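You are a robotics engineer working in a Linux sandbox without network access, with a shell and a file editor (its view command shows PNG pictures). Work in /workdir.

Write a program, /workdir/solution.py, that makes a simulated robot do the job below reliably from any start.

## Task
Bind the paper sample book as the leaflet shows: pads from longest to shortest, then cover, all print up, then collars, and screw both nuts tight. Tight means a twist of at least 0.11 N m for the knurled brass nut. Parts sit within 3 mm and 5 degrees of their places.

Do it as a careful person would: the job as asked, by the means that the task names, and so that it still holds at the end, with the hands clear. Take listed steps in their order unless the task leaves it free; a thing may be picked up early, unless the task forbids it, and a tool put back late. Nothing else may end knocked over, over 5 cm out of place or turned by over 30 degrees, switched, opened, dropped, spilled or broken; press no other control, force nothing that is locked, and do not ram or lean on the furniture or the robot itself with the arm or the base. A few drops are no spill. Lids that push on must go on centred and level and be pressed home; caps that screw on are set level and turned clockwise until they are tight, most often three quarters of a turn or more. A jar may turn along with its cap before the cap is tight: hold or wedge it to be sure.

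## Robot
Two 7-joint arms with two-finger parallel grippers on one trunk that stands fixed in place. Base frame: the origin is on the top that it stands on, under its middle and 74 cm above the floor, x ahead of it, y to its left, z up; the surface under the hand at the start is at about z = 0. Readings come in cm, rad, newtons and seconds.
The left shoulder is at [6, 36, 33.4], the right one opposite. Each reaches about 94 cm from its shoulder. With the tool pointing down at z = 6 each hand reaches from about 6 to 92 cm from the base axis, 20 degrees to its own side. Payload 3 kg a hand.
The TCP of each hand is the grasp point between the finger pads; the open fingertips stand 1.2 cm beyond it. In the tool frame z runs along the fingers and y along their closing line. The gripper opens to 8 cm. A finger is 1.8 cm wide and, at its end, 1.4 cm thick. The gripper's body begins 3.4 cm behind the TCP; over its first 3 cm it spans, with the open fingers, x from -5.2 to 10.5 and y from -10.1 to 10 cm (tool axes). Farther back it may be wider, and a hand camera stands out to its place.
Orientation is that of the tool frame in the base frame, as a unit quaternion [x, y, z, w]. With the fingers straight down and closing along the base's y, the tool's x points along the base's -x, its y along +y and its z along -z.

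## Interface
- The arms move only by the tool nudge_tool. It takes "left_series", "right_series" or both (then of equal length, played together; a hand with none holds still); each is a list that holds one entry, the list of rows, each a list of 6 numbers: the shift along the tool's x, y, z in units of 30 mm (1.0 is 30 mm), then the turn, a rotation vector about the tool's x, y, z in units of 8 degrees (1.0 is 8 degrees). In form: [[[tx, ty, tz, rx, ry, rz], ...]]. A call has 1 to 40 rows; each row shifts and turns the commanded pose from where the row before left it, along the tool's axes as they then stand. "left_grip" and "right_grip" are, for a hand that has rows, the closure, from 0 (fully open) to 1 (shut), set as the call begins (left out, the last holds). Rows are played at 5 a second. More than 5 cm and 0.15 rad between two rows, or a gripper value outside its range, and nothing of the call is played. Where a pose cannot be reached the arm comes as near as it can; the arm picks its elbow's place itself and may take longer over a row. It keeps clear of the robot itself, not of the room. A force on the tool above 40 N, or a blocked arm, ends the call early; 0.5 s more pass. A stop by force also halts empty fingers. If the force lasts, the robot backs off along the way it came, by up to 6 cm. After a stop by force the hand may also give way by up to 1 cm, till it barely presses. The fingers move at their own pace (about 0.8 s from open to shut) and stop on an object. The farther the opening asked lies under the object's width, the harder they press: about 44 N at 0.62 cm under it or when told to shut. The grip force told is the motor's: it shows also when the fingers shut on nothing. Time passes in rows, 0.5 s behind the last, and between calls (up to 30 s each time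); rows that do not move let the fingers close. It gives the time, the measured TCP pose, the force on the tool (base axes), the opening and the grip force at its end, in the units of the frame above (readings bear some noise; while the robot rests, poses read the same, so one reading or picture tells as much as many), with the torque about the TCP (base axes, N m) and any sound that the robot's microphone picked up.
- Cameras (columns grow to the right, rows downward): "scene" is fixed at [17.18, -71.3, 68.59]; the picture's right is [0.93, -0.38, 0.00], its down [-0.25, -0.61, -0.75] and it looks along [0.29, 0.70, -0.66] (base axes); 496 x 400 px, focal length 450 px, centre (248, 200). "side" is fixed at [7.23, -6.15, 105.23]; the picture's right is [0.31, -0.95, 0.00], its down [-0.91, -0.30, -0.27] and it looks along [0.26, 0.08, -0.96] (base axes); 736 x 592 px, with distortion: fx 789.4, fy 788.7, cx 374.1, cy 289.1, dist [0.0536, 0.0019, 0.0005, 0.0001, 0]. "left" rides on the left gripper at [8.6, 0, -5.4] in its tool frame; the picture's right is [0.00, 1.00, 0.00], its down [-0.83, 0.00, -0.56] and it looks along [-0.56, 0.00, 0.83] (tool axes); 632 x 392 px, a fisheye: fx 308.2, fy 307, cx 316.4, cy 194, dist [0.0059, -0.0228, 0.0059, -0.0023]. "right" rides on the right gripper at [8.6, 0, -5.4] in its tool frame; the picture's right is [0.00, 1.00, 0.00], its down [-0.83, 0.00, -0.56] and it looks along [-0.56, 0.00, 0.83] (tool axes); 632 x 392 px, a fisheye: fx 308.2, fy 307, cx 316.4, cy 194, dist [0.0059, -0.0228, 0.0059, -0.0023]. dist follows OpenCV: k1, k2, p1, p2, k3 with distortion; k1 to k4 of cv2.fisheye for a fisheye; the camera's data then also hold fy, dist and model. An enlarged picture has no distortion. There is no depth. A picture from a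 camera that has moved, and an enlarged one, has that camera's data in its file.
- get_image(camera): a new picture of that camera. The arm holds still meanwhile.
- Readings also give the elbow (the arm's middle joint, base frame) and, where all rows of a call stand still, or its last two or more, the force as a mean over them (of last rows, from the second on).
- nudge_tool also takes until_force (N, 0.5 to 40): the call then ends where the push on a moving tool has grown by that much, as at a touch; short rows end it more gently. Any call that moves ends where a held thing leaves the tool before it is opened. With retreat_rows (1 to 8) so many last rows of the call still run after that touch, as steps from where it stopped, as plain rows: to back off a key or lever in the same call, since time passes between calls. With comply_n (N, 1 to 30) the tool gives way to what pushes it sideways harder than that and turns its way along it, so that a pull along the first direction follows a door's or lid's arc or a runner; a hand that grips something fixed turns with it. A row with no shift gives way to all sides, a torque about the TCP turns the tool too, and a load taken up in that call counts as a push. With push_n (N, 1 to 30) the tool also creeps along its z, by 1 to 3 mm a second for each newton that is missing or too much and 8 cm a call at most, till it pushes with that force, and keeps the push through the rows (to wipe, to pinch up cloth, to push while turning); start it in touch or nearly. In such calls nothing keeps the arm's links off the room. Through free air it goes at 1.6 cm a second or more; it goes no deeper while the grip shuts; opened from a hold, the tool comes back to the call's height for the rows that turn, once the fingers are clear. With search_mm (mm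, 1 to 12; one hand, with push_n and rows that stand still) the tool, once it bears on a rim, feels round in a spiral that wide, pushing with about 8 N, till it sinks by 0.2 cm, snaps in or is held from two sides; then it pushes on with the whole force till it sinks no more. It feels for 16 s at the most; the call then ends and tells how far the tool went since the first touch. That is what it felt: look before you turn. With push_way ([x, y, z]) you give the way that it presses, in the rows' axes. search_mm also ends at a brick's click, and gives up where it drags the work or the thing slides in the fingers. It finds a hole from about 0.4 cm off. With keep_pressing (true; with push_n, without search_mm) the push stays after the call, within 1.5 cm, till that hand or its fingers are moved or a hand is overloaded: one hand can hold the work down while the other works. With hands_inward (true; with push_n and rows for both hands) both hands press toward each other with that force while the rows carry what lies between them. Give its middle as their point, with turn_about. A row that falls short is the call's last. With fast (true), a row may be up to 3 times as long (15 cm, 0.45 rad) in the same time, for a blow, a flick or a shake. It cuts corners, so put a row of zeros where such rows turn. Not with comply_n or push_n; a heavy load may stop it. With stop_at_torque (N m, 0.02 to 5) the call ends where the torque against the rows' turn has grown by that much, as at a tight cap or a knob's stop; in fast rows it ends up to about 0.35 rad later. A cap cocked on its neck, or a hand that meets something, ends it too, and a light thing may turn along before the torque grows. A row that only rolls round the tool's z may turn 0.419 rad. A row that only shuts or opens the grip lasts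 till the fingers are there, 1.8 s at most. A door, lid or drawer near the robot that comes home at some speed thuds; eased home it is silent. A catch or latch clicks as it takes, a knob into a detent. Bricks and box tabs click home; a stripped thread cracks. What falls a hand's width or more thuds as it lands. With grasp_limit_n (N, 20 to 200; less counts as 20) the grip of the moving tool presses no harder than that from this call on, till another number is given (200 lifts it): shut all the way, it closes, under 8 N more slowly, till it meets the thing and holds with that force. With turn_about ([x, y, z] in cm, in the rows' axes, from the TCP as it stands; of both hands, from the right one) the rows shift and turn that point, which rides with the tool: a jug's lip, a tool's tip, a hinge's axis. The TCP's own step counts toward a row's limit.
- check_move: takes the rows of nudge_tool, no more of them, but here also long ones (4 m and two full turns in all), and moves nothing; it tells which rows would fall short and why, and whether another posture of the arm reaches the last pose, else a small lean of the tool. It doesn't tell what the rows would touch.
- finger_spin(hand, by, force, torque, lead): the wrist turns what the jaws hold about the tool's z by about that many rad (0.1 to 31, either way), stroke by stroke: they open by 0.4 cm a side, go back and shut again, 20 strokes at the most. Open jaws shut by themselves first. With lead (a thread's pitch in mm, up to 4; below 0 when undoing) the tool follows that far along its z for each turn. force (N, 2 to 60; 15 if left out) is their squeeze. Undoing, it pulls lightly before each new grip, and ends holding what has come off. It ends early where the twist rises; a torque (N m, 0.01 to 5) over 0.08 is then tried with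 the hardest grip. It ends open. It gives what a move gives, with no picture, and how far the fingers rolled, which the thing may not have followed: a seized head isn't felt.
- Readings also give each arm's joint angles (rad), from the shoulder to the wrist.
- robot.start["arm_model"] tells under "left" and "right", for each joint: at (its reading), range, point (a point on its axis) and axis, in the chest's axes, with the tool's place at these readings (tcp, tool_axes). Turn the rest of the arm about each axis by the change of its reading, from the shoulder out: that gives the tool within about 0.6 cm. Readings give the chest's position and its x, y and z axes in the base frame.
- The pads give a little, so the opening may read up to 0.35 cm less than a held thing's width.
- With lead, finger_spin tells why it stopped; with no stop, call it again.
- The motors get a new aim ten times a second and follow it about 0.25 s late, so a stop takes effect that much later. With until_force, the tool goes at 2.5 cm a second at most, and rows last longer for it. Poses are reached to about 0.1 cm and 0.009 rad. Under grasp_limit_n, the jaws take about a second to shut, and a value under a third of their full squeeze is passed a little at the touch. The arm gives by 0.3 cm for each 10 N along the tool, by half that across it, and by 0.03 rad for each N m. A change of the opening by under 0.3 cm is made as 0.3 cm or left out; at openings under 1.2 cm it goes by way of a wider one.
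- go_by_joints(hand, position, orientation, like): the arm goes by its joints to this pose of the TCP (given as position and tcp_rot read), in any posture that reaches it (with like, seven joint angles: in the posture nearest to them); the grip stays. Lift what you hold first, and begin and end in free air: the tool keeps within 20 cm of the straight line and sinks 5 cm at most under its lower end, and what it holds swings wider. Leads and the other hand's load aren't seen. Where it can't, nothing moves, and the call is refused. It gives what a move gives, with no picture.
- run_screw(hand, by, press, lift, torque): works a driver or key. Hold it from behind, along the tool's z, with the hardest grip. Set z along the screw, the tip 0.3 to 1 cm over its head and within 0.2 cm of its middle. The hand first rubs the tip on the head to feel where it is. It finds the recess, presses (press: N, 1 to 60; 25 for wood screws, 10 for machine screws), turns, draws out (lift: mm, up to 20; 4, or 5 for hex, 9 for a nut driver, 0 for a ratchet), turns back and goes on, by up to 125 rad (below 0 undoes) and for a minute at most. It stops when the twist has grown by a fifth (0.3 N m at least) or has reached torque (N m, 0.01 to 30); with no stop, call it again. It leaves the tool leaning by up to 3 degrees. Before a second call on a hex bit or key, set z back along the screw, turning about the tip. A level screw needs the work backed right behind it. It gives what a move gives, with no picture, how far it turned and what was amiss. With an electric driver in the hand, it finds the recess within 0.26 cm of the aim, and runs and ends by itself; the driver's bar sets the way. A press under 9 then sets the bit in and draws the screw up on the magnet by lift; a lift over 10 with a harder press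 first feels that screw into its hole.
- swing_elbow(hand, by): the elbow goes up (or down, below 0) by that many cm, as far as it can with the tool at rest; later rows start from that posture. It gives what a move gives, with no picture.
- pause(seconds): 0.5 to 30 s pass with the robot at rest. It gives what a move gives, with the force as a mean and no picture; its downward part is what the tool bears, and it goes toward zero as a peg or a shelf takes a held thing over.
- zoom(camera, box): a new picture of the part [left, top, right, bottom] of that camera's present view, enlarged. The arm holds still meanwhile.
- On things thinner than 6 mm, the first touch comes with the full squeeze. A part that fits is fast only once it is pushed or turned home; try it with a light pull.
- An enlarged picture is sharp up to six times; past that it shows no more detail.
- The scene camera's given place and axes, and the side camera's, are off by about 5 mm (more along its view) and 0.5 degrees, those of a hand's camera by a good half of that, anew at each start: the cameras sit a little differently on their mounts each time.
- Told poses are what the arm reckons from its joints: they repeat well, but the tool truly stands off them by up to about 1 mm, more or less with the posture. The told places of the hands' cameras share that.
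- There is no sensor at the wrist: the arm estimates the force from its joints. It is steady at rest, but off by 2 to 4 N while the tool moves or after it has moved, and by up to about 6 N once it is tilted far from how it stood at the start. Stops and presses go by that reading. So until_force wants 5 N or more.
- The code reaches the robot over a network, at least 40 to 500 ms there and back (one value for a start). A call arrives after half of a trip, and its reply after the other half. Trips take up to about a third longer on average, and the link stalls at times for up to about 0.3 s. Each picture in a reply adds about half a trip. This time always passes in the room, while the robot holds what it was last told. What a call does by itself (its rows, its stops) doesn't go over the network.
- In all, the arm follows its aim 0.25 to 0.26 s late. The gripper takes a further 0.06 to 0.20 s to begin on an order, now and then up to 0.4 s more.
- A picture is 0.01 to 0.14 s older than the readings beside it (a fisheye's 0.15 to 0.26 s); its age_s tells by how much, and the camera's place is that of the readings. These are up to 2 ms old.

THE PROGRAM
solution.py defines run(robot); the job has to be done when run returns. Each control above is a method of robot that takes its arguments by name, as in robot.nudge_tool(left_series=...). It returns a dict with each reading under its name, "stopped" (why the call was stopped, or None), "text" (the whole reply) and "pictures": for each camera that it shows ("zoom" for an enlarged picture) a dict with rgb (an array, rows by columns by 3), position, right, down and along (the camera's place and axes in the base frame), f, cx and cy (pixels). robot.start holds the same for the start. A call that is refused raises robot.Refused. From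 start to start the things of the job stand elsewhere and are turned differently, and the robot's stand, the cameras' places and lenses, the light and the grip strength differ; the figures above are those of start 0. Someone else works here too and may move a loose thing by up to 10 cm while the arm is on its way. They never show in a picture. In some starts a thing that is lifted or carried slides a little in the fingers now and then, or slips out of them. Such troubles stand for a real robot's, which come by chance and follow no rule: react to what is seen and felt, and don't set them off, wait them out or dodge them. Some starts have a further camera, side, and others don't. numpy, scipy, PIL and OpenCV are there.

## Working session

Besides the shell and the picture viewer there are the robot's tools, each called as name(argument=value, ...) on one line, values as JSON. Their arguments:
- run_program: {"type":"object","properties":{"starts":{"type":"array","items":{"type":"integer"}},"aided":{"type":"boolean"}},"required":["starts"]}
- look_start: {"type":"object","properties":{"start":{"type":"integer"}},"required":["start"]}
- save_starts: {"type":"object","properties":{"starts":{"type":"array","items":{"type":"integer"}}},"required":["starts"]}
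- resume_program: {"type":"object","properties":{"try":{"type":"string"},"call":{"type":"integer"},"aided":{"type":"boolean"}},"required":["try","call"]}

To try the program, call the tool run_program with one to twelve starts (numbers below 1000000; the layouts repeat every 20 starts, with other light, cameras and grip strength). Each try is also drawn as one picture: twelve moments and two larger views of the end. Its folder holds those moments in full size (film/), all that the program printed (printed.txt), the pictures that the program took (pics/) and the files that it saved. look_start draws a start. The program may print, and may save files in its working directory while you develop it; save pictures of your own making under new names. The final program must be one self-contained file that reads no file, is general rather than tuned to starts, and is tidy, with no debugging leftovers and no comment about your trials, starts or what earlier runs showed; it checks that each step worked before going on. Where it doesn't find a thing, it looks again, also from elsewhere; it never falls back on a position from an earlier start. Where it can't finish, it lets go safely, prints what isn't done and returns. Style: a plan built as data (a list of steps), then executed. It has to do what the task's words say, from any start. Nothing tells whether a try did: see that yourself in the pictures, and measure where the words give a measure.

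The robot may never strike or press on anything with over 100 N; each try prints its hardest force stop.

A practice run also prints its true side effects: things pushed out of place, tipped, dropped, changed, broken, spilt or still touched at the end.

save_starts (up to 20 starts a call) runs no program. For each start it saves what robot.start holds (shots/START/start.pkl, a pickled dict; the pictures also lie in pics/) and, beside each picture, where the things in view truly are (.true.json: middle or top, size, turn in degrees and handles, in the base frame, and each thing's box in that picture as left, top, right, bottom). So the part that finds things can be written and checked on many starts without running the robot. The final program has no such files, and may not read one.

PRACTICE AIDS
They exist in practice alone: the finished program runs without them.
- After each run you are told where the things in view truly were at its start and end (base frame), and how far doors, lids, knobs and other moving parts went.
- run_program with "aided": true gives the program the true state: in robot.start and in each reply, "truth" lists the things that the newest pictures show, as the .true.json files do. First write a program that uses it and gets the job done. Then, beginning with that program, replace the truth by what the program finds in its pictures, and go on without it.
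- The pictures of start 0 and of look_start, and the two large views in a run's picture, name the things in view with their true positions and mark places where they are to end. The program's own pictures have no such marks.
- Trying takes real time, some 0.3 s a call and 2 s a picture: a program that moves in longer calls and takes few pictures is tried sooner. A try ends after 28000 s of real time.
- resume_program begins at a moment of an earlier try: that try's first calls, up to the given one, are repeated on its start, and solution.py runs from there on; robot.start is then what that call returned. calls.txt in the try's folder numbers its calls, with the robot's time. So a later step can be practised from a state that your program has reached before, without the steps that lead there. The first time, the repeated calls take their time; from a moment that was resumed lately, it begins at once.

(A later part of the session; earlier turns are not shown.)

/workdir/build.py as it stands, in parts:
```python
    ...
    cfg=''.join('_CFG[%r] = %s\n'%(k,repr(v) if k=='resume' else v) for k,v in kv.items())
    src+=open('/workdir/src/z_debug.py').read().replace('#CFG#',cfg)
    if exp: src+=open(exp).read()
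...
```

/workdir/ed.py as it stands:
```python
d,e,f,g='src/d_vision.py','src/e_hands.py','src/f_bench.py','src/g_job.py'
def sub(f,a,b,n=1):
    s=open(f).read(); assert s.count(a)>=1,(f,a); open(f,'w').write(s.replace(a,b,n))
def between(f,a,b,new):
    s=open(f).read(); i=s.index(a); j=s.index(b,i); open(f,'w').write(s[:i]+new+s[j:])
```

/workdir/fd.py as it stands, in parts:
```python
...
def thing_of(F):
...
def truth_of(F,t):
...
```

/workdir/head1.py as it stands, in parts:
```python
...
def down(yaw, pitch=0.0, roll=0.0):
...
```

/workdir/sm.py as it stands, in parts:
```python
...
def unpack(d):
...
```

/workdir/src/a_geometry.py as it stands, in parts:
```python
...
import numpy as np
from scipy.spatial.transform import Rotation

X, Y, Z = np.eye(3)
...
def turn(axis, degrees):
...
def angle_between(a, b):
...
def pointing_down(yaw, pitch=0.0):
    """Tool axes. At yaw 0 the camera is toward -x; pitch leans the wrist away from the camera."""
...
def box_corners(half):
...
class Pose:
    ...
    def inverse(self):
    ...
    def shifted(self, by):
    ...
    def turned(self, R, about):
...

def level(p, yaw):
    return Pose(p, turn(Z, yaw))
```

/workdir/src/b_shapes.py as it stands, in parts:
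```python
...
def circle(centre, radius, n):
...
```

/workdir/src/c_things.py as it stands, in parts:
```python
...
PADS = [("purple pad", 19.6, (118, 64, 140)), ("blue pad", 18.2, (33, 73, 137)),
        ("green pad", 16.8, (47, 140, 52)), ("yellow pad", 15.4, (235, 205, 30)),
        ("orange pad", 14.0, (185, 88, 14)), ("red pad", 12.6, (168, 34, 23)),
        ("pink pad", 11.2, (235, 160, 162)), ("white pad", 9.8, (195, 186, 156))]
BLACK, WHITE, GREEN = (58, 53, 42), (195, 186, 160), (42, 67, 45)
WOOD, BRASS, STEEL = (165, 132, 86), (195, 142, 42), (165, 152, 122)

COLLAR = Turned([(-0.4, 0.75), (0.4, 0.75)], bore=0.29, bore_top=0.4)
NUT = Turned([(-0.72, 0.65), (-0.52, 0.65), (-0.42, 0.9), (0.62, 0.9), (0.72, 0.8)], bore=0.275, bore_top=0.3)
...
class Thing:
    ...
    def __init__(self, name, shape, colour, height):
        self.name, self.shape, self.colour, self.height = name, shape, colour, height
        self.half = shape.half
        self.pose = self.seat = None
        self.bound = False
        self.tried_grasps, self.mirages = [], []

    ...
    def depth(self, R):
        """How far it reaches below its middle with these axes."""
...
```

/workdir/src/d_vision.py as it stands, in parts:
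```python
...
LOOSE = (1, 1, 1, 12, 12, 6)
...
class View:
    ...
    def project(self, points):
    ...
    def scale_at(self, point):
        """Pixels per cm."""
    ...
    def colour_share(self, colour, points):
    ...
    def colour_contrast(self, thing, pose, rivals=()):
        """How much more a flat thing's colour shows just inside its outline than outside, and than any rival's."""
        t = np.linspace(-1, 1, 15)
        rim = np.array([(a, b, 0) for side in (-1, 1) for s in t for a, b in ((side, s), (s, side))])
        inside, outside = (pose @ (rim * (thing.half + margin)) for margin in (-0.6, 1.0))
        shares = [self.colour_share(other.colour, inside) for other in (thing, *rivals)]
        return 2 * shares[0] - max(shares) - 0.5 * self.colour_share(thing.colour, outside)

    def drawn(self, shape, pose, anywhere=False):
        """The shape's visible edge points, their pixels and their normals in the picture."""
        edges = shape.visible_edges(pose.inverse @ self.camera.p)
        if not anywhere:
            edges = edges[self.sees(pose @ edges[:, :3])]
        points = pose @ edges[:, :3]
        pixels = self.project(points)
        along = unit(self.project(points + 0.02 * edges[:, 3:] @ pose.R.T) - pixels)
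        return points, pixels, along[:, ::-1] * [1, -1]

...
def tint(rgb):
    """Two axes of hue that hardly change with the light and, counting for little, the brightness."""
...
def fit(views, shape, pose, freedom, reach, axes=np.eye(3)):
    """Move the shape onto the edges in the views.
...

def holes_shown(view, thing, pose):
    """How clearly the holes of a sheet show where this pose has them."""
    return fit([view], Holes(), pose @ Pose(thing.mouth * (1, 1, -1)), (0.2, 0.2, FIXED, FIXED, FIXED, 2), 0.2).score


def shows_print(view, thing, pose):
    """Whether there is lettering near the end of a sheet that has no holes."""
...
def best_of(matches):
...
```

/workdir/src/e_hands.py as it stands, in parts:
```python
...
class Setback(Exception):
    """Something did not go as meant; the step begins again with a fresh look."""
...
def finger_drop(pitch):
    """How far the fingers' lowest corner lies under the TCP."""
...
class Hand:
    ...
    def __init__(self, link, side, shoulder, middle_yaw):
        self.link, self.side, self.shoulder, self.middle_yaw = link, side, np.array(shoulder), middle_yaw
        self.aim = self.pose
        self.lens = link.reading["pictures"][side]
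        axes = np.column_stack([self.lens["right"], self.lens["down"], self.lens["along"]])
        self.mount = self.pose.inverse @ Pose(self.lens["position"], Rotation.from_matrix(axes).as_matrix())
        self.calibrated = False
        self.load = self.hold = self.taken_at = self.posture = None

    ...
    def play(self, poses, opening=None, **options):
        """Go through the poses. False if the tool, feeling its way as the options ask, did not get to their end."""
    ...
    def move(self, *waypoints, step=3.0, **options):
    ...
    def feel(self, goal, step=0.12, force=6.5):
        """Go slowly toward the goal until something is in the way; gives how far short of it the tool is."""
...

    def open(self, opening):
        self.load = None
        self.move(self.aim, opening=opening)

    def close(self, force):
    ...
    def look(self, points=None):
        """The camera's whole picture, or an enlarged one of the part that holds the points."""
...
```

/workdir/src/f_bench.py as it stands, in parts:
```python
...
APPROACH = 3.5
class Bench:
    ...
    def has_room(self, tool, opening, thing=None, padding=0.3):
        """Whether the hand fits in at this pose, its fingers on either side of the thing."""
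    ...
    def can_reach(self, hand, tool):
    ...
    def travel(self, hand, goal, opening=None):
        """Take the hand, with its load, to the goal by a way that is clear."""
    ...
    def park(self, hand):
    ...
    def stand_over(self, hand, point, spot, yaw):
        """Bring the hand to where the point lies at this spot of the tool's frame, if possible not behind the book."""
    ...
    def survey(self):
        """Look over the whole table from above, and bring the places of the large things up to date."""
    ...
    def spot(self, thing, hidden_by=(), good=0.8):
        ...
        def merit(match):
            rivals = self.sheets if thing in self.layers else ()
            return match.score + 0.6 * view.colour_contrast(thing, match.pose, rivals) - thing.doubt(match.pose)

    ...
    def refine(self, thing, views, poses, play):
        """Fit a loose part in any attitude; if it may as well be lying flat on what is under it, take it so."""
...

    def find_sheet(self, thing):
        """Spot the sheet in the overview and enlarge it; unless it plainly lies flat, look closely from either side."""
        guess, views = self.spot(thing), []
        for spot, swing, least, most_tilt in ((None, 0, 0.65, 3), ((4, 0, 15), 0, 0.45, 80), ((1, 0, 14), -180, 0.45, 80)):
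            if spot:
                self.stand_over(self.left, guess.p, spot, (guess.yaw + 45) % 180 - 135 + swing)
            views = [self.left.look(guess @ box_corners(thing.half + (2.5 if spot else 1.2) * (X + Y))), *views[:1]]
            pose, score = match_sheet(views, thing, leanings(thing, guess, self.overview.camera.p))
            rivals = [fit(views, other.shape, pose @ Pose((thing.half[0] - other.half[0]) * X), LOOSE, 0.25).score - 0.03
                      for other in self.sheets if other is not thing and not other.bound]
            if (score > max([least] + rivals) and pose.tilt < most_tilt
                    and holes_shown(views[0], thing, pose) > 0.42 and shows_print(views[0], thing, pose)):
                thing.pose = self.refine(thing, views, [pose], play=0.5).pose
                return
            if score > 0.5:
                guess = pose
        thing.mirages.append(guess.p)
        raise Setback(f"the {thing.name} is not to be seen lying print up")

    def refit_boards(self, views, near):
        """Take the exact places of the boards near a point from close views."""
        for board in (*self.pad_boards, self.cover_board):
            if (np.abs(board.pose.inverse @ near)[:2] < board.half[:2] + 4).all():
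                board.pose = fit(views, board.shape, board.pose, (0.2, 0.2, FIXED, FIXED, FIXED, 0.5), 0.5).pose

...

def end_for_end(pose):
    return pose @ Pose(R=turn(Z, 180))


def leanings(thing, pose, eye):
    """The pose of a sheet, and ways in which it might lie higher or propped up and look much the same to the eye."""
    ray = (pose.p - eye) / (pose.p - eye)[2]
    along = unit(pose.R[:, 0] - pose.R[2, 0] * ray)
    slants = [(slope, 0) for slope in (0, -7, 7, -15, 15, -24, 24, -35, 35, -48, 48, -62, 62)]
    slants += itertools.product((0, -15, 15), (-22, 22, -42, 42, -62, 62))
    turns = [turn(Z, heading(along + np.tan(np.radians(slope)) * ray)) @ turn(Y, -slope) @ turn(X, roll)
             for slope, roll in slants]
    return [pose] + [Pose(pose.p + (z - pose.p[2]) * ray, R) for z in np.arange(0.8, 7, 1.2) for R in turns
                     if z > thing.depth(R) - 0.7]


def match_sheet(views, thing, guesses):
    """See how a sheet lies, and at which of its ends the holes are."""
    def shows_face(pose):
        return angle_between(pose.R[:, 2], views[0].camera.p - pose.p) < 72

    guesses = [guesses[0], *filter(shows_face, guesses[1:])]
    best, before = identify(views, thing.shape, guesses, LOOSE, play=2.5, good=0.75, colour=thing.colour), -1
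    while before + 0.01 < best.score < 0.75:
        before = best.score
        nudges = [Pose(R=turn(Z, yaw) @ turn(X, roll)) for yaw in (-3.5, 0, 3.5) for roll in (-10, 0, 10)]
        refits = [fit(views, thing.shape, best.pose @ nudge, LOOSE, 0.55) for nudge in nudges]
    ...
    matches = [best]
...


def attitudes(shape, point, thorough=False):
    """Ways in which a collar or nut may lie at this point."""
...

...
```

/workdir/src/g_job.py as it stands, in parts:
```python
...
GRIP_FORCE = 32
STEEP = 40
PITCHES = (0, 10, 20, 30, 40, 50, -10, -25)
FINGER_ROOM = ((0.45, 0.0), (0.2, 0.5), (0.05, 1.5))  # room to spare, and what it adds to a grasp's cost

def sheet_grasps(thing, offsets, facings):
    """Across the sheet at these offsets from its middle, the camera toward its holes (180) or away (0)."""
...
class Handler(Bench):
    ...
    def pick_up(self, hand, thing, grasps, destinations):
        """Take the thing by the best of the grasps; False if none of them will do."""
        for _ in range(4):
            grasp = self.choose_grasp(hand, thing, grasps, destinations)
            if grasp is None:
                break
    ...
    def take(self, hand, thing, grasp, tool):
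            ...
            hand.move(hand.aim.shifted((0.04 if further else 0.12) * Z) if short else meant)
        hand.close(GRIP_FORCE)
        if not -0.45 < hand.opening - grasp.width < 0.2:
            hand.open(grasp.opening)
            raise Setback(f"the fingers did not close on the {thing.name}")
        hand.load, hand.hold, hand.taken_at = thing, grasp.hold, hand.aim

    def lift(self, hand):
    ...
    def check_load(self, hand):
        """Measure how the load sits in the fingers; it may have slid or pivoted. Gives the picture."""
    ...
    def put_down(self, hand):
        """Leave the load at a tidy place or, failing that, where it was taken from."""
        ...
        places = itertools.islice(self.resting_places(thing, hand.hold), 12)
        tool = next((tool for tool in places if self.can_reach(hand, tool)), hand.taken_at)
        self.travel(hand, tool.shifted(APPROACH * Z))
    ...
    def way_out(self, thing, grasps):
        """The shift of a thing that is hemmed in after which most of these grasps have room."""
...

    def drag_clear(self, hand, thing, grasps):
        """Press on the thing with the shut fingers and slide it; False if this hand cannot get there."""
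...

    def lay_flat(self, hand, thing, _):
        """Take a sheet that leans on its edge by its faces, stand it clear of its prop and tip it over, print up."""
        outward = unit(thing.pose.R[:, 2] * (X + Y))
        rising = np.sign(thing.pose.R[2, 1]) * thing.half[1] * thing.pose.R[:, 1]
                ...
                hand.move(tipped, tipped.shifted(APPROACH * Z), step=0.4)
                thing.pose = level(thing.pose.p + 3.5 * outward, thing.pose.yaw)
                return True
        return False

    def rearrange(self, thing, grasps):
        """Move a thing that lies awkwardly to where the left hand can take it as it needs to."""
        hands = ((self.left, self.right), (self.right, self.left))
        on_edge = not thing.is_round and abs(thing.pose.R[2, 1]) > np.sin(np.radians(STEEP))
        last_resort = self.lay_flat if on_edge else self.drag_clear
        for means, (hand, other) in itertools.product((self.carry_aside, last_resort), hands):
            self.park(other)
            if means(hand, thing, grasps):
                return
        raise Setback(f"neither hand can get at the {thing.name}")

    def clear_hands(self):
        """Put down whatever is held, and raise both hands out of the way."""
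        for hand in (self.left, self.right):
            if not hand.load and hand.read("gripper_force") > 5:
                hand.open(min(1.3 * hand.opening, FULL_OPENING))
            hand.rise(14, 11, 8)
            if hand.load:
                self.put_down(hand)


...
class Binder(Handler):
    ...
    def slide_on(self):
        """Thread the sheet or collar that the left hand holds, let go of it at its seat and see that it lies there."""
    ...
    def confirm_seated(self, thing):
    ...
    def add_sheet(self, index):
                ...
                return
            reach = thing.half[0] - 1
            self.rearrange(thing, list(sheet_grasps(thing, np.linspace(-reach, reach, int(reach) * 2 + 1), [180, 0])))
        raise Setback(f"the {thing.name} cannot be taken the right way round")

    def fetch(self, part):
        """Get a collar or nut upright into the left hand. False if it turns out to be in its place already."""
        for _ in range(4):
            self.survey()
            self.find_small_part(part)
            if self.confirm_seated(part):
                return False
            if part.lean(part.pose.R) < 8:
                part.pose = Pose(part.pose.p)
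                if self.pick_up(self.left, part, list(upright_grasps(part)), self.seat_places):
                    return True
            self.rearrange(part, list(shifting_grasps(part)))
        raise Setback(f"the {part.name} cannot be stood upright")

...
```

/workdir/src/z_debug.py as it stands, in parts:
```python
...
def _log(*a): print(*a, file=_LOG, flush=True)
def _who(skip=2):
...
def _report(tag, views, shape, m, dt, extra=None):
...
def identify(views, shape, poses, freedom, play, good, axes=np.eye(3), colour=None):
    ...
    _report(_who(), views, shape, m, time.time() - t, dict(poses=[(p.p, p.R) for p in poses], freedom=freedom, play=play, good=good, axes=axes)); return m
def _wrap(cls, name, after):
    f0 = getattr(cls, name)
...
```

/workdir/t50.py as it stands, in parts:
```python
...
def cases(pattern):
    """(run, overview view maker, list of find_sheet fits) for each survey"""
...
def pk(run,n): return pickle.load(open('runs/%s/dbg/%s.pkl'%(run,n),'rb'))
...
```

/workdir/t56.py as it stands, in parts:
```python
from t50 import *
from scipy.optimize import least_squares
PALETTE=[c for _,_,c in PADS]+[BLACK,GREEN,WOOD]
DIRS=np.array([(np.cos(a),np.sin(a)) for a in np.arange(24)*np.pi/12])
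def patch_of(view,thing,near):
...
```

```bash
cd /workdir; python3 - <<'EOF'
from ed import *
a,c='src/a_geometry.py','src/c_things.py'
sub(a,'from scipy.spatial.transform import Rotation\n','from scipy.optimize import least_squares\nfrom scipy.spatial.transform import Rotation\n')
sub(c,'''WOOD, BRASS, STEEL = (165, 132, 86), (195, 142, 42), (165, 152, 122)
''','''WOOD, BRASS, STEEL = (165, 132, 86), (195, 142, 42), (165, 152, 122)
PALETTE = [colour for _, _, colour in PADS] + [BLACK, GREEN, WOOD]
''')
sub(c,'        self.bound = False\n','        self.bound = self.face_down = False\n')
sub(d,'''        shares = [self.colour_share(other.colour, inside) for other in (thing, *rivals)]
''','''        shares = [self.colour_share(colour, inside) for colour in (thing.colour, *rivals)]
''')
sub(d,'inside its outline than outside, and than any rival\'s."""','inside its outline than outside, and than rival colours."""')
sub(d,'''    def drawn(self''','''    def patch_of(self, colour, near):
        """The pixels of a patch of this colour: a large one, close to the point."""
        unlike = [np.square(self.tints - tint(other)).sum(axis=2) for other in (colour, *PALETTE)]
        mask = cv2.morphologyEx((unlike[0] == np.min(unlike, axis=0)) * self.free, cv2.MORPH_OPEN, np.ones((5, 5)))
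        _, labels, stats, middles = cv2.connectedComponentsWithStats(mask)
        scale = self.scale_at(near)
        merit = np.minimum(stats[:, 4] / scale ** 2, 60) / (36 + np.square((middles - self.project(near)) / scale).sum(1))
        merit[0] = 0
        return np.argwhere(labels == merit.argmax())[:, ::-1]

    def drawn(self''')
sub(d,'''def holes_shown(''','''def poses_by_colour(views, thing, guess):
    """Poses in which a sheet would just cover the patches of its colour near the guess; the best first."""
    def pose_of(x):
        return Pose(x[:3], Rotation.from_euler("ZYX", 10 * x[3:], degrees=True).as_matrix())

    def misfit(x):
        corners = pose_of(x) @ thing.corners
        gaps = [((view.project(corners) @ compass).max(axis=0) - extent) / scale for view, extent, scale in patches]
        return np.concatenate([*gaps, [3 * min(corners[:, 2].min(), 0)]])

    compass = circle((0, 0, 0), 1, 24)[:, :2].T
    patches = [(view, (view.patch_of(thing.colour, guess.p) @ compass).max(axis=0), view.scale_at(guess.p))
               for view in views]
    results = [least_squares(misfit, np.r_[guess.p[:2], 3, np.array(angles) / 10], loss="soft_l1", f_scale=0.15, max_nfev=25)
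               for angles in itertools.product(guess.yaw + np.array([0, 60, 120]), (-25, 25), (-30, 30))]
    poses = [pose_of(result.x) for result in sorted(results, key=lambda result: result.cost)]
    return [pose if pose.tilt < 90 else overturned(pose) for pose in poses]


def holes_shown(''')
between(f,'def end_for_end(pose):','def leanings','')
sub(a,'''def level(p, yaw):
    return Pose(p, turn(Z, yaw))
''','''def level(p, yaw):
    return Pose(p, turn(Z, yaw))


def end_for_end(pose):
    return pose @ Pose(R=turn(Z, 180))


def overturned(pose):
    return pose @ Pose(R=turn(X, 180))
''')
sub(f,'rivals = self.sheets if thing in self.layers else ()','rivals = PALETTE if thing in self.layers else ()')
between(f,'    def find_sheet(self, thing):','    def refit_boards','''    def shows_sheet(self, view, thing, pose, least):
        """Whether this very sheet shows at the pose, and not one that is a little longer or shorter."""
        scores = {other: fit([view], other.shape, pose @ Pose((thing.half[0] - other.half[0]) * X), LOOSE, 0.25).score
                  for other in self.sheets if not other.bound}
        return scores[thing] > max(least, max(scores.values()) - 0.03) and holes_shown(view, thing, pose) > 0.42

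    def find_sheet(self, thing):
        """Enlarge the sheet in the overview; unless it plainly lies flat and print up, look closely from either side."""
        guess = thing.pose
        views = [self.left.look(guess @ box_corners(thing.half + 1.2 * (X + Y)))]
        for spot, swing in ((None, 0), ((4, 0, 15), 0), ((1, 0, 14), -180)):
            if spot:
                self.stand_over(self.left, guess.p, spot, (guess.yaw + 45) % 180 - 135 + swing)
                views = [self.left.look(), views[0]]
            pose, score = match_sheet(views, thing, guess, self.overview.camera.p)
            thing.face_down = not shows_print(views[0], thing, pose)
            plain = pose.tilt < 3 and not thing.face_down
            if (spot or plain) and self.shows_sheet(views[0], thing, pose, least=0.5 if spot else 0.65):
                thing.pose = self.refine(thing, views, [pose], play=0.5).pose
                return
            if score > 0.45:
                guess = pose
        thing.mirages.append(guess.p)
        raise Setback(f"the {thing.name} is not to be seen")

''')
between(f,'def match_sheet(views, thing, guesses):','def attitudes','''def match_sheet(views, thing, guess, eye):
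    """See how a sheet lies, and at which of its ends the holes are. The guess is how it looked to the eye."""
    def fits_from(poses, reach):
        return [fit(views, thing.shape, pose, LOOSE, reach) for pose in poses if shows_face(pose)]

    def shows_face(pose):
        return angle_between(pose.R[:, 2], views[0].camera.p - pose.p) < 72

    best = fit(views, thing.shape, guess, LOOSE, 0.25)
    if best.score < 0.75:
        best = best_of([best, *fits_from(poses_by_colour(views, thing, guess)[:4], 0.4)])
    if best.score < 0.6:
        guesses = [guess, *filter(shows_face, leanings(thing, guess, eye))]
        rough = identify(views, thing.shape, guesses, LOOSE, play=2.5, good=0.75, colour=thing.colour)
        nudges = [Pose(R=turn(Z, yaw) @ turn(X, roll)) for yaw in (-3.5, 0, 3.5) for roll in (-10, 0, 10)]
        best = best_of([best, rough, *fits_from([rough.pose @ nudge for nudge in nudges], 0.55)])
    matches = [best]
    for _ in range(2):
        matches.append(fit(views, thing.shape, end_for_end(matches[-1].pose), LOOSE, 0.25))
    return max(matches, key=lambda match: match.score + 0.5 * holes_shown(views[0], thing, match.pose))


''')
sub(f,'"""The pose of a sheet, and ways in which it might lie higher','"""Ways in which a sheet at this pose might lie higher')
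sub(f,'''    return [pose] + [Pose(pose.p + (z - pose.p[2]) * ray, R) for z in np.arange(0.8, 7, 1.2) for R in turns
                     if z > thing.depth(R) - 0.7]''','''    return [Pose(pose.p + (z - pose.p[2]) * ray, R) for z in np.arange(0.8, 7, 1.2) for R in turns
            if z > thing.depth(R) - 0.7]''')
# ---- hands
sub(e,'''    def open(self, opening):''','''    def swing(self, axis, degrees, about):
        self.play([self.aim.turned(turn(axis, angle), about) for angle in np.linspace(0, degrees, 15)])

    def open(self, opening):''')
# ---- handling
sub(g,'STEEP = 40\n','STEEP = 40\nHANDOVER = Pose((40, 0, 26), turn(Z, 90) @ turn(Y, 90))\n')
sub(g,'''        hand.close(GRIP_FORCE)
        if not -0.45 < hand.opening - grasp.width < 0.2:
            hand.open(grasp.opening)
            raise Setback(f"the fingers did not close on the {thing.name}")
        hand.load, hand.hold, hand.taken_at = thing, grasp.hold, hand.aim
''','''        self.grip(hand, thing, grasp)

    @staticmethod
    def grip(hand, thing, grasp):
        hand.close(GRIP_FORCE)
        if not -0.45 < hand.opening - grasp.width < 0.2:
            hand.open(grasp.opening)
            raise Setback(f"the fingers did not close on the {thing.name}")
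        hand.load, hand.hold = thing, grasp.hold
''')
sub(g,'if self.can_reach(hand, tool)), hand.taken_at)','if self.can_reach(hand, tool)), thing.pose @ hand.hold.inverse)')
sub(e,'self.load = self.hold = self.taken_at = self.posture = None','self.load = self.hold = self.posture = None')
between(g,'    def drag_clear(self, hand, thing, grasps):','    def lay_flat','''    def drag(self, hand, thing, top, shift):
        """Press on the thing with the shut fingers and slide it; False if this hand cannot get there."""
        for pitch, yaw in itertools.product((0, 25, -15, 45), (0, -90, 90)):
            start = Pose(top + finger_drop(pitch) * Z, pointing_down(yaw, pitch))
            if all(self.has_room(tool, 0, thing) and self.can_reach(hand, tool) for tool in (start, start.shifted(shift))):
                self.travel(hand, start.shifted(APPROACH * Z), opening=0.3)
                hand.feel(start.shifted(-Z))
                hand.move(hand.aim.shifted(shift), step=0.3, push_n=8)
                thing.pose = thing.pose.shifted((hand.aim.p - start.p) * (X + Y))
                hand.move(hand.aim.shifted(APPROACH * Z), step=0.8)
                return True
        return False

    def drag_clear(self, hand, thing, grasps):
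        top = thing.pose.p + (thing.depth(thing.pose.R) if thing.is_round else thing.half[2]) * Z
        return self.drag(hand, thing, top, self.way_out(thing, grasps))

''')
sub(g,'''        """Take a sheet that leans on its edge by its faces, stand it clear of its prop and tip it over, print up."""
''','''        """Pinch a sheet that leans on its edge, stand it clear of its prop and tip it over.

        If a finger cannot get behind it, drag it along to where the book is lower.
        """
''')
sub(g,'''                thing.pose = level(thing.pose.p + 3.5 * outward, thing.pose.yaw)
                return True
        return False
''','''                thing.pose = level(thing.pose.p + 3.5 * outward, thing.pose.yaw)
                return True
        return self.drag(hand, thing, thing.pose.p + rising + 0.3 * (outward + Z), -6 * self.book.R[:, 0])

    def turn_over(self):
        """Pass the left hand's sheet to the right hand, which takes it from its other side and lays it down."""
        left, right, thing = self.left, self.right, self.left.load
        self.check_load(left)
        held_at = left.hold.inverse.p[0]
        grasp = next(sheet_grasps(thing, [held_at - np.copysign(2.8, held_at)], [0]))
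        waiting = (overturned(HANDOVER) @ grasp.hold.inverse).turned(turn(Y, 180), HANDOVER.p).shifted(-8 * Y)
        self.travel(left, HANDOVER @ left.hold.inverse)
        self.travel(right, waiting, opening=grasp.opening)
        left.swing(Y, 90, HANDOVER.p)
        right.swing(Y, -90, HANDOVER.p)
        right.move(right.aim.shifted(8.1 * Y), step=0.8)
        self.grip(right, thing, grasp)
        left.open(grasp.opening)
        left.move(left.aim.shifted(8 * Y), step=1.5)
        left.swing(Y, -90, HANDOVER.p)
        right.swing(Y, 90, HANDOVER.p)
        self.park(left)
        self.put_down(right)
''')
between(g,'''        for _ in range(4):
            self.survey()
            self.find_sheet(thing)''','    def fetch(','''        reach = thing.half[0] - 1
        for _ in range(6):
            self.survey()
            self.find_sheet(thing)
            if not thing.face_down and self.confirm_seated(thing):
                return
            grasps = list(sheet_grasps(thing, (0, 0.7, -0.7, 1.4, -1.4), [180]))
            if not self.pick_up(self.left, thing, grasps, self.seat_places):
                self.rearrange(thing, list(sheet_grasps(thing, np.linspace(-reach, reach, int(reach) * 2 + 1), [180, 0])))
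            elif thing.face_down:
                self.turn_over()
            else:
                self.slide_on()
                return
        raise Setback(f"the {thing.name} cannot be taken the right way round")

''')
z='src/z_debug.py'
sub(z,'def _wrap(cls, name, after):','''_match0 = match_sheet
def match_sheet(views, thing, guess, eye):
    t = time.time(); m = _match0(views, thing, guess, eye)
    _report('sheet<' + _who(), views, thing.shape, m, time.time() - t, dict(poses=[(guess.p, guess.R)]))
    _log('    holes %.2f print %s alone %.2f' % (holes_shown(views[0], thing, m.pose), shows_print(views[0], thing, m.pose), fit(views[:1], thing.shape, m.pose, LOOSE, 0.25).score)); return m
def _wrap(cls, name, after):''')
EOF
cat > t57.py <<'EOF'
from t50 import *
N=0; seen=set()
for run,o,ns in cases(sys.argv[1]):
  for n in ns[:3]:
    F=pk(run,n); t=thing_of(F); T=truth_of(F,t)
    if not T: continue
    g=Pose(*F['extra']['poses'][0]); tl=min(T['tilt'],180-T['tilt']); key=(run,t.name,len(F['views']),tuple(T['centre']))
    if np.linalg.norm((g.p-T['centre'])[:2])>5 or key in seen: continue
    seen.add(key); V=[unpack(v) for v in F['views']]; t0=time.time(); m=match_sheet(V,t,g,np.array([15.4,0,35.4])); e=np.linalg.norm(m.pose.p-T['centre']); N+=1
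    ok=B.shows_sheet(V[0],t,m.pose,0.5); pr=shows_print(V[0],t,m.pose)
    if e>(0.6 if len(V)>1 else 1.3) or abs(m.pose.tilt-tl)>4 or not ok or pr!=(T['tilt']<90): print(run[2:3],run[-2:],n,t.name[:4],len(V),'T%d'%T['tilt'],'%.2f/%.1f/%.0f %.1fs'%(m.score,e,m.pose.tilt,time.time()-t0),ok,pr,'h%.2f'%holes_shown(V[0],t,m.pose),flush=True)
print(N)
EOF
python3 t57.py '038*' & python3 t57.py '039*' > /tmp/o2; wait; cat /tmp/o2
```

```text
8 73 101 pink 1 T0 0.66/0.2/4 0.6s True True h0.68
8 76 075 oran 1 T0 0.71/0.1/5 0.6s True True h0.51
8 76 164 cove 1 T0 0.61/1.3/3 0.6s False True h0.54
101
9 80 090 pink 1 T59 0.41/4.7/51 3.2s False False h0.19
9 85 104 red  2 T46 0.40/0.1/46 4.4s False True h0.87
9 87 017 purp 1 T0 0.63/0.6/8 0.6s True True h0.76
9 87 063 gree 2 T22 0.52/0.3/22 4.8s False True h0.79
9 88 046 gree 2 T32 0.59/0.4/33 4.4s False True h0.95
9 89 062 oran 1 T0 0.80/1.4/1 0.3s True True h0.93
9 89 077 red  1 T176 0.67/0.2/4 0.7s False False h0.93
60
```

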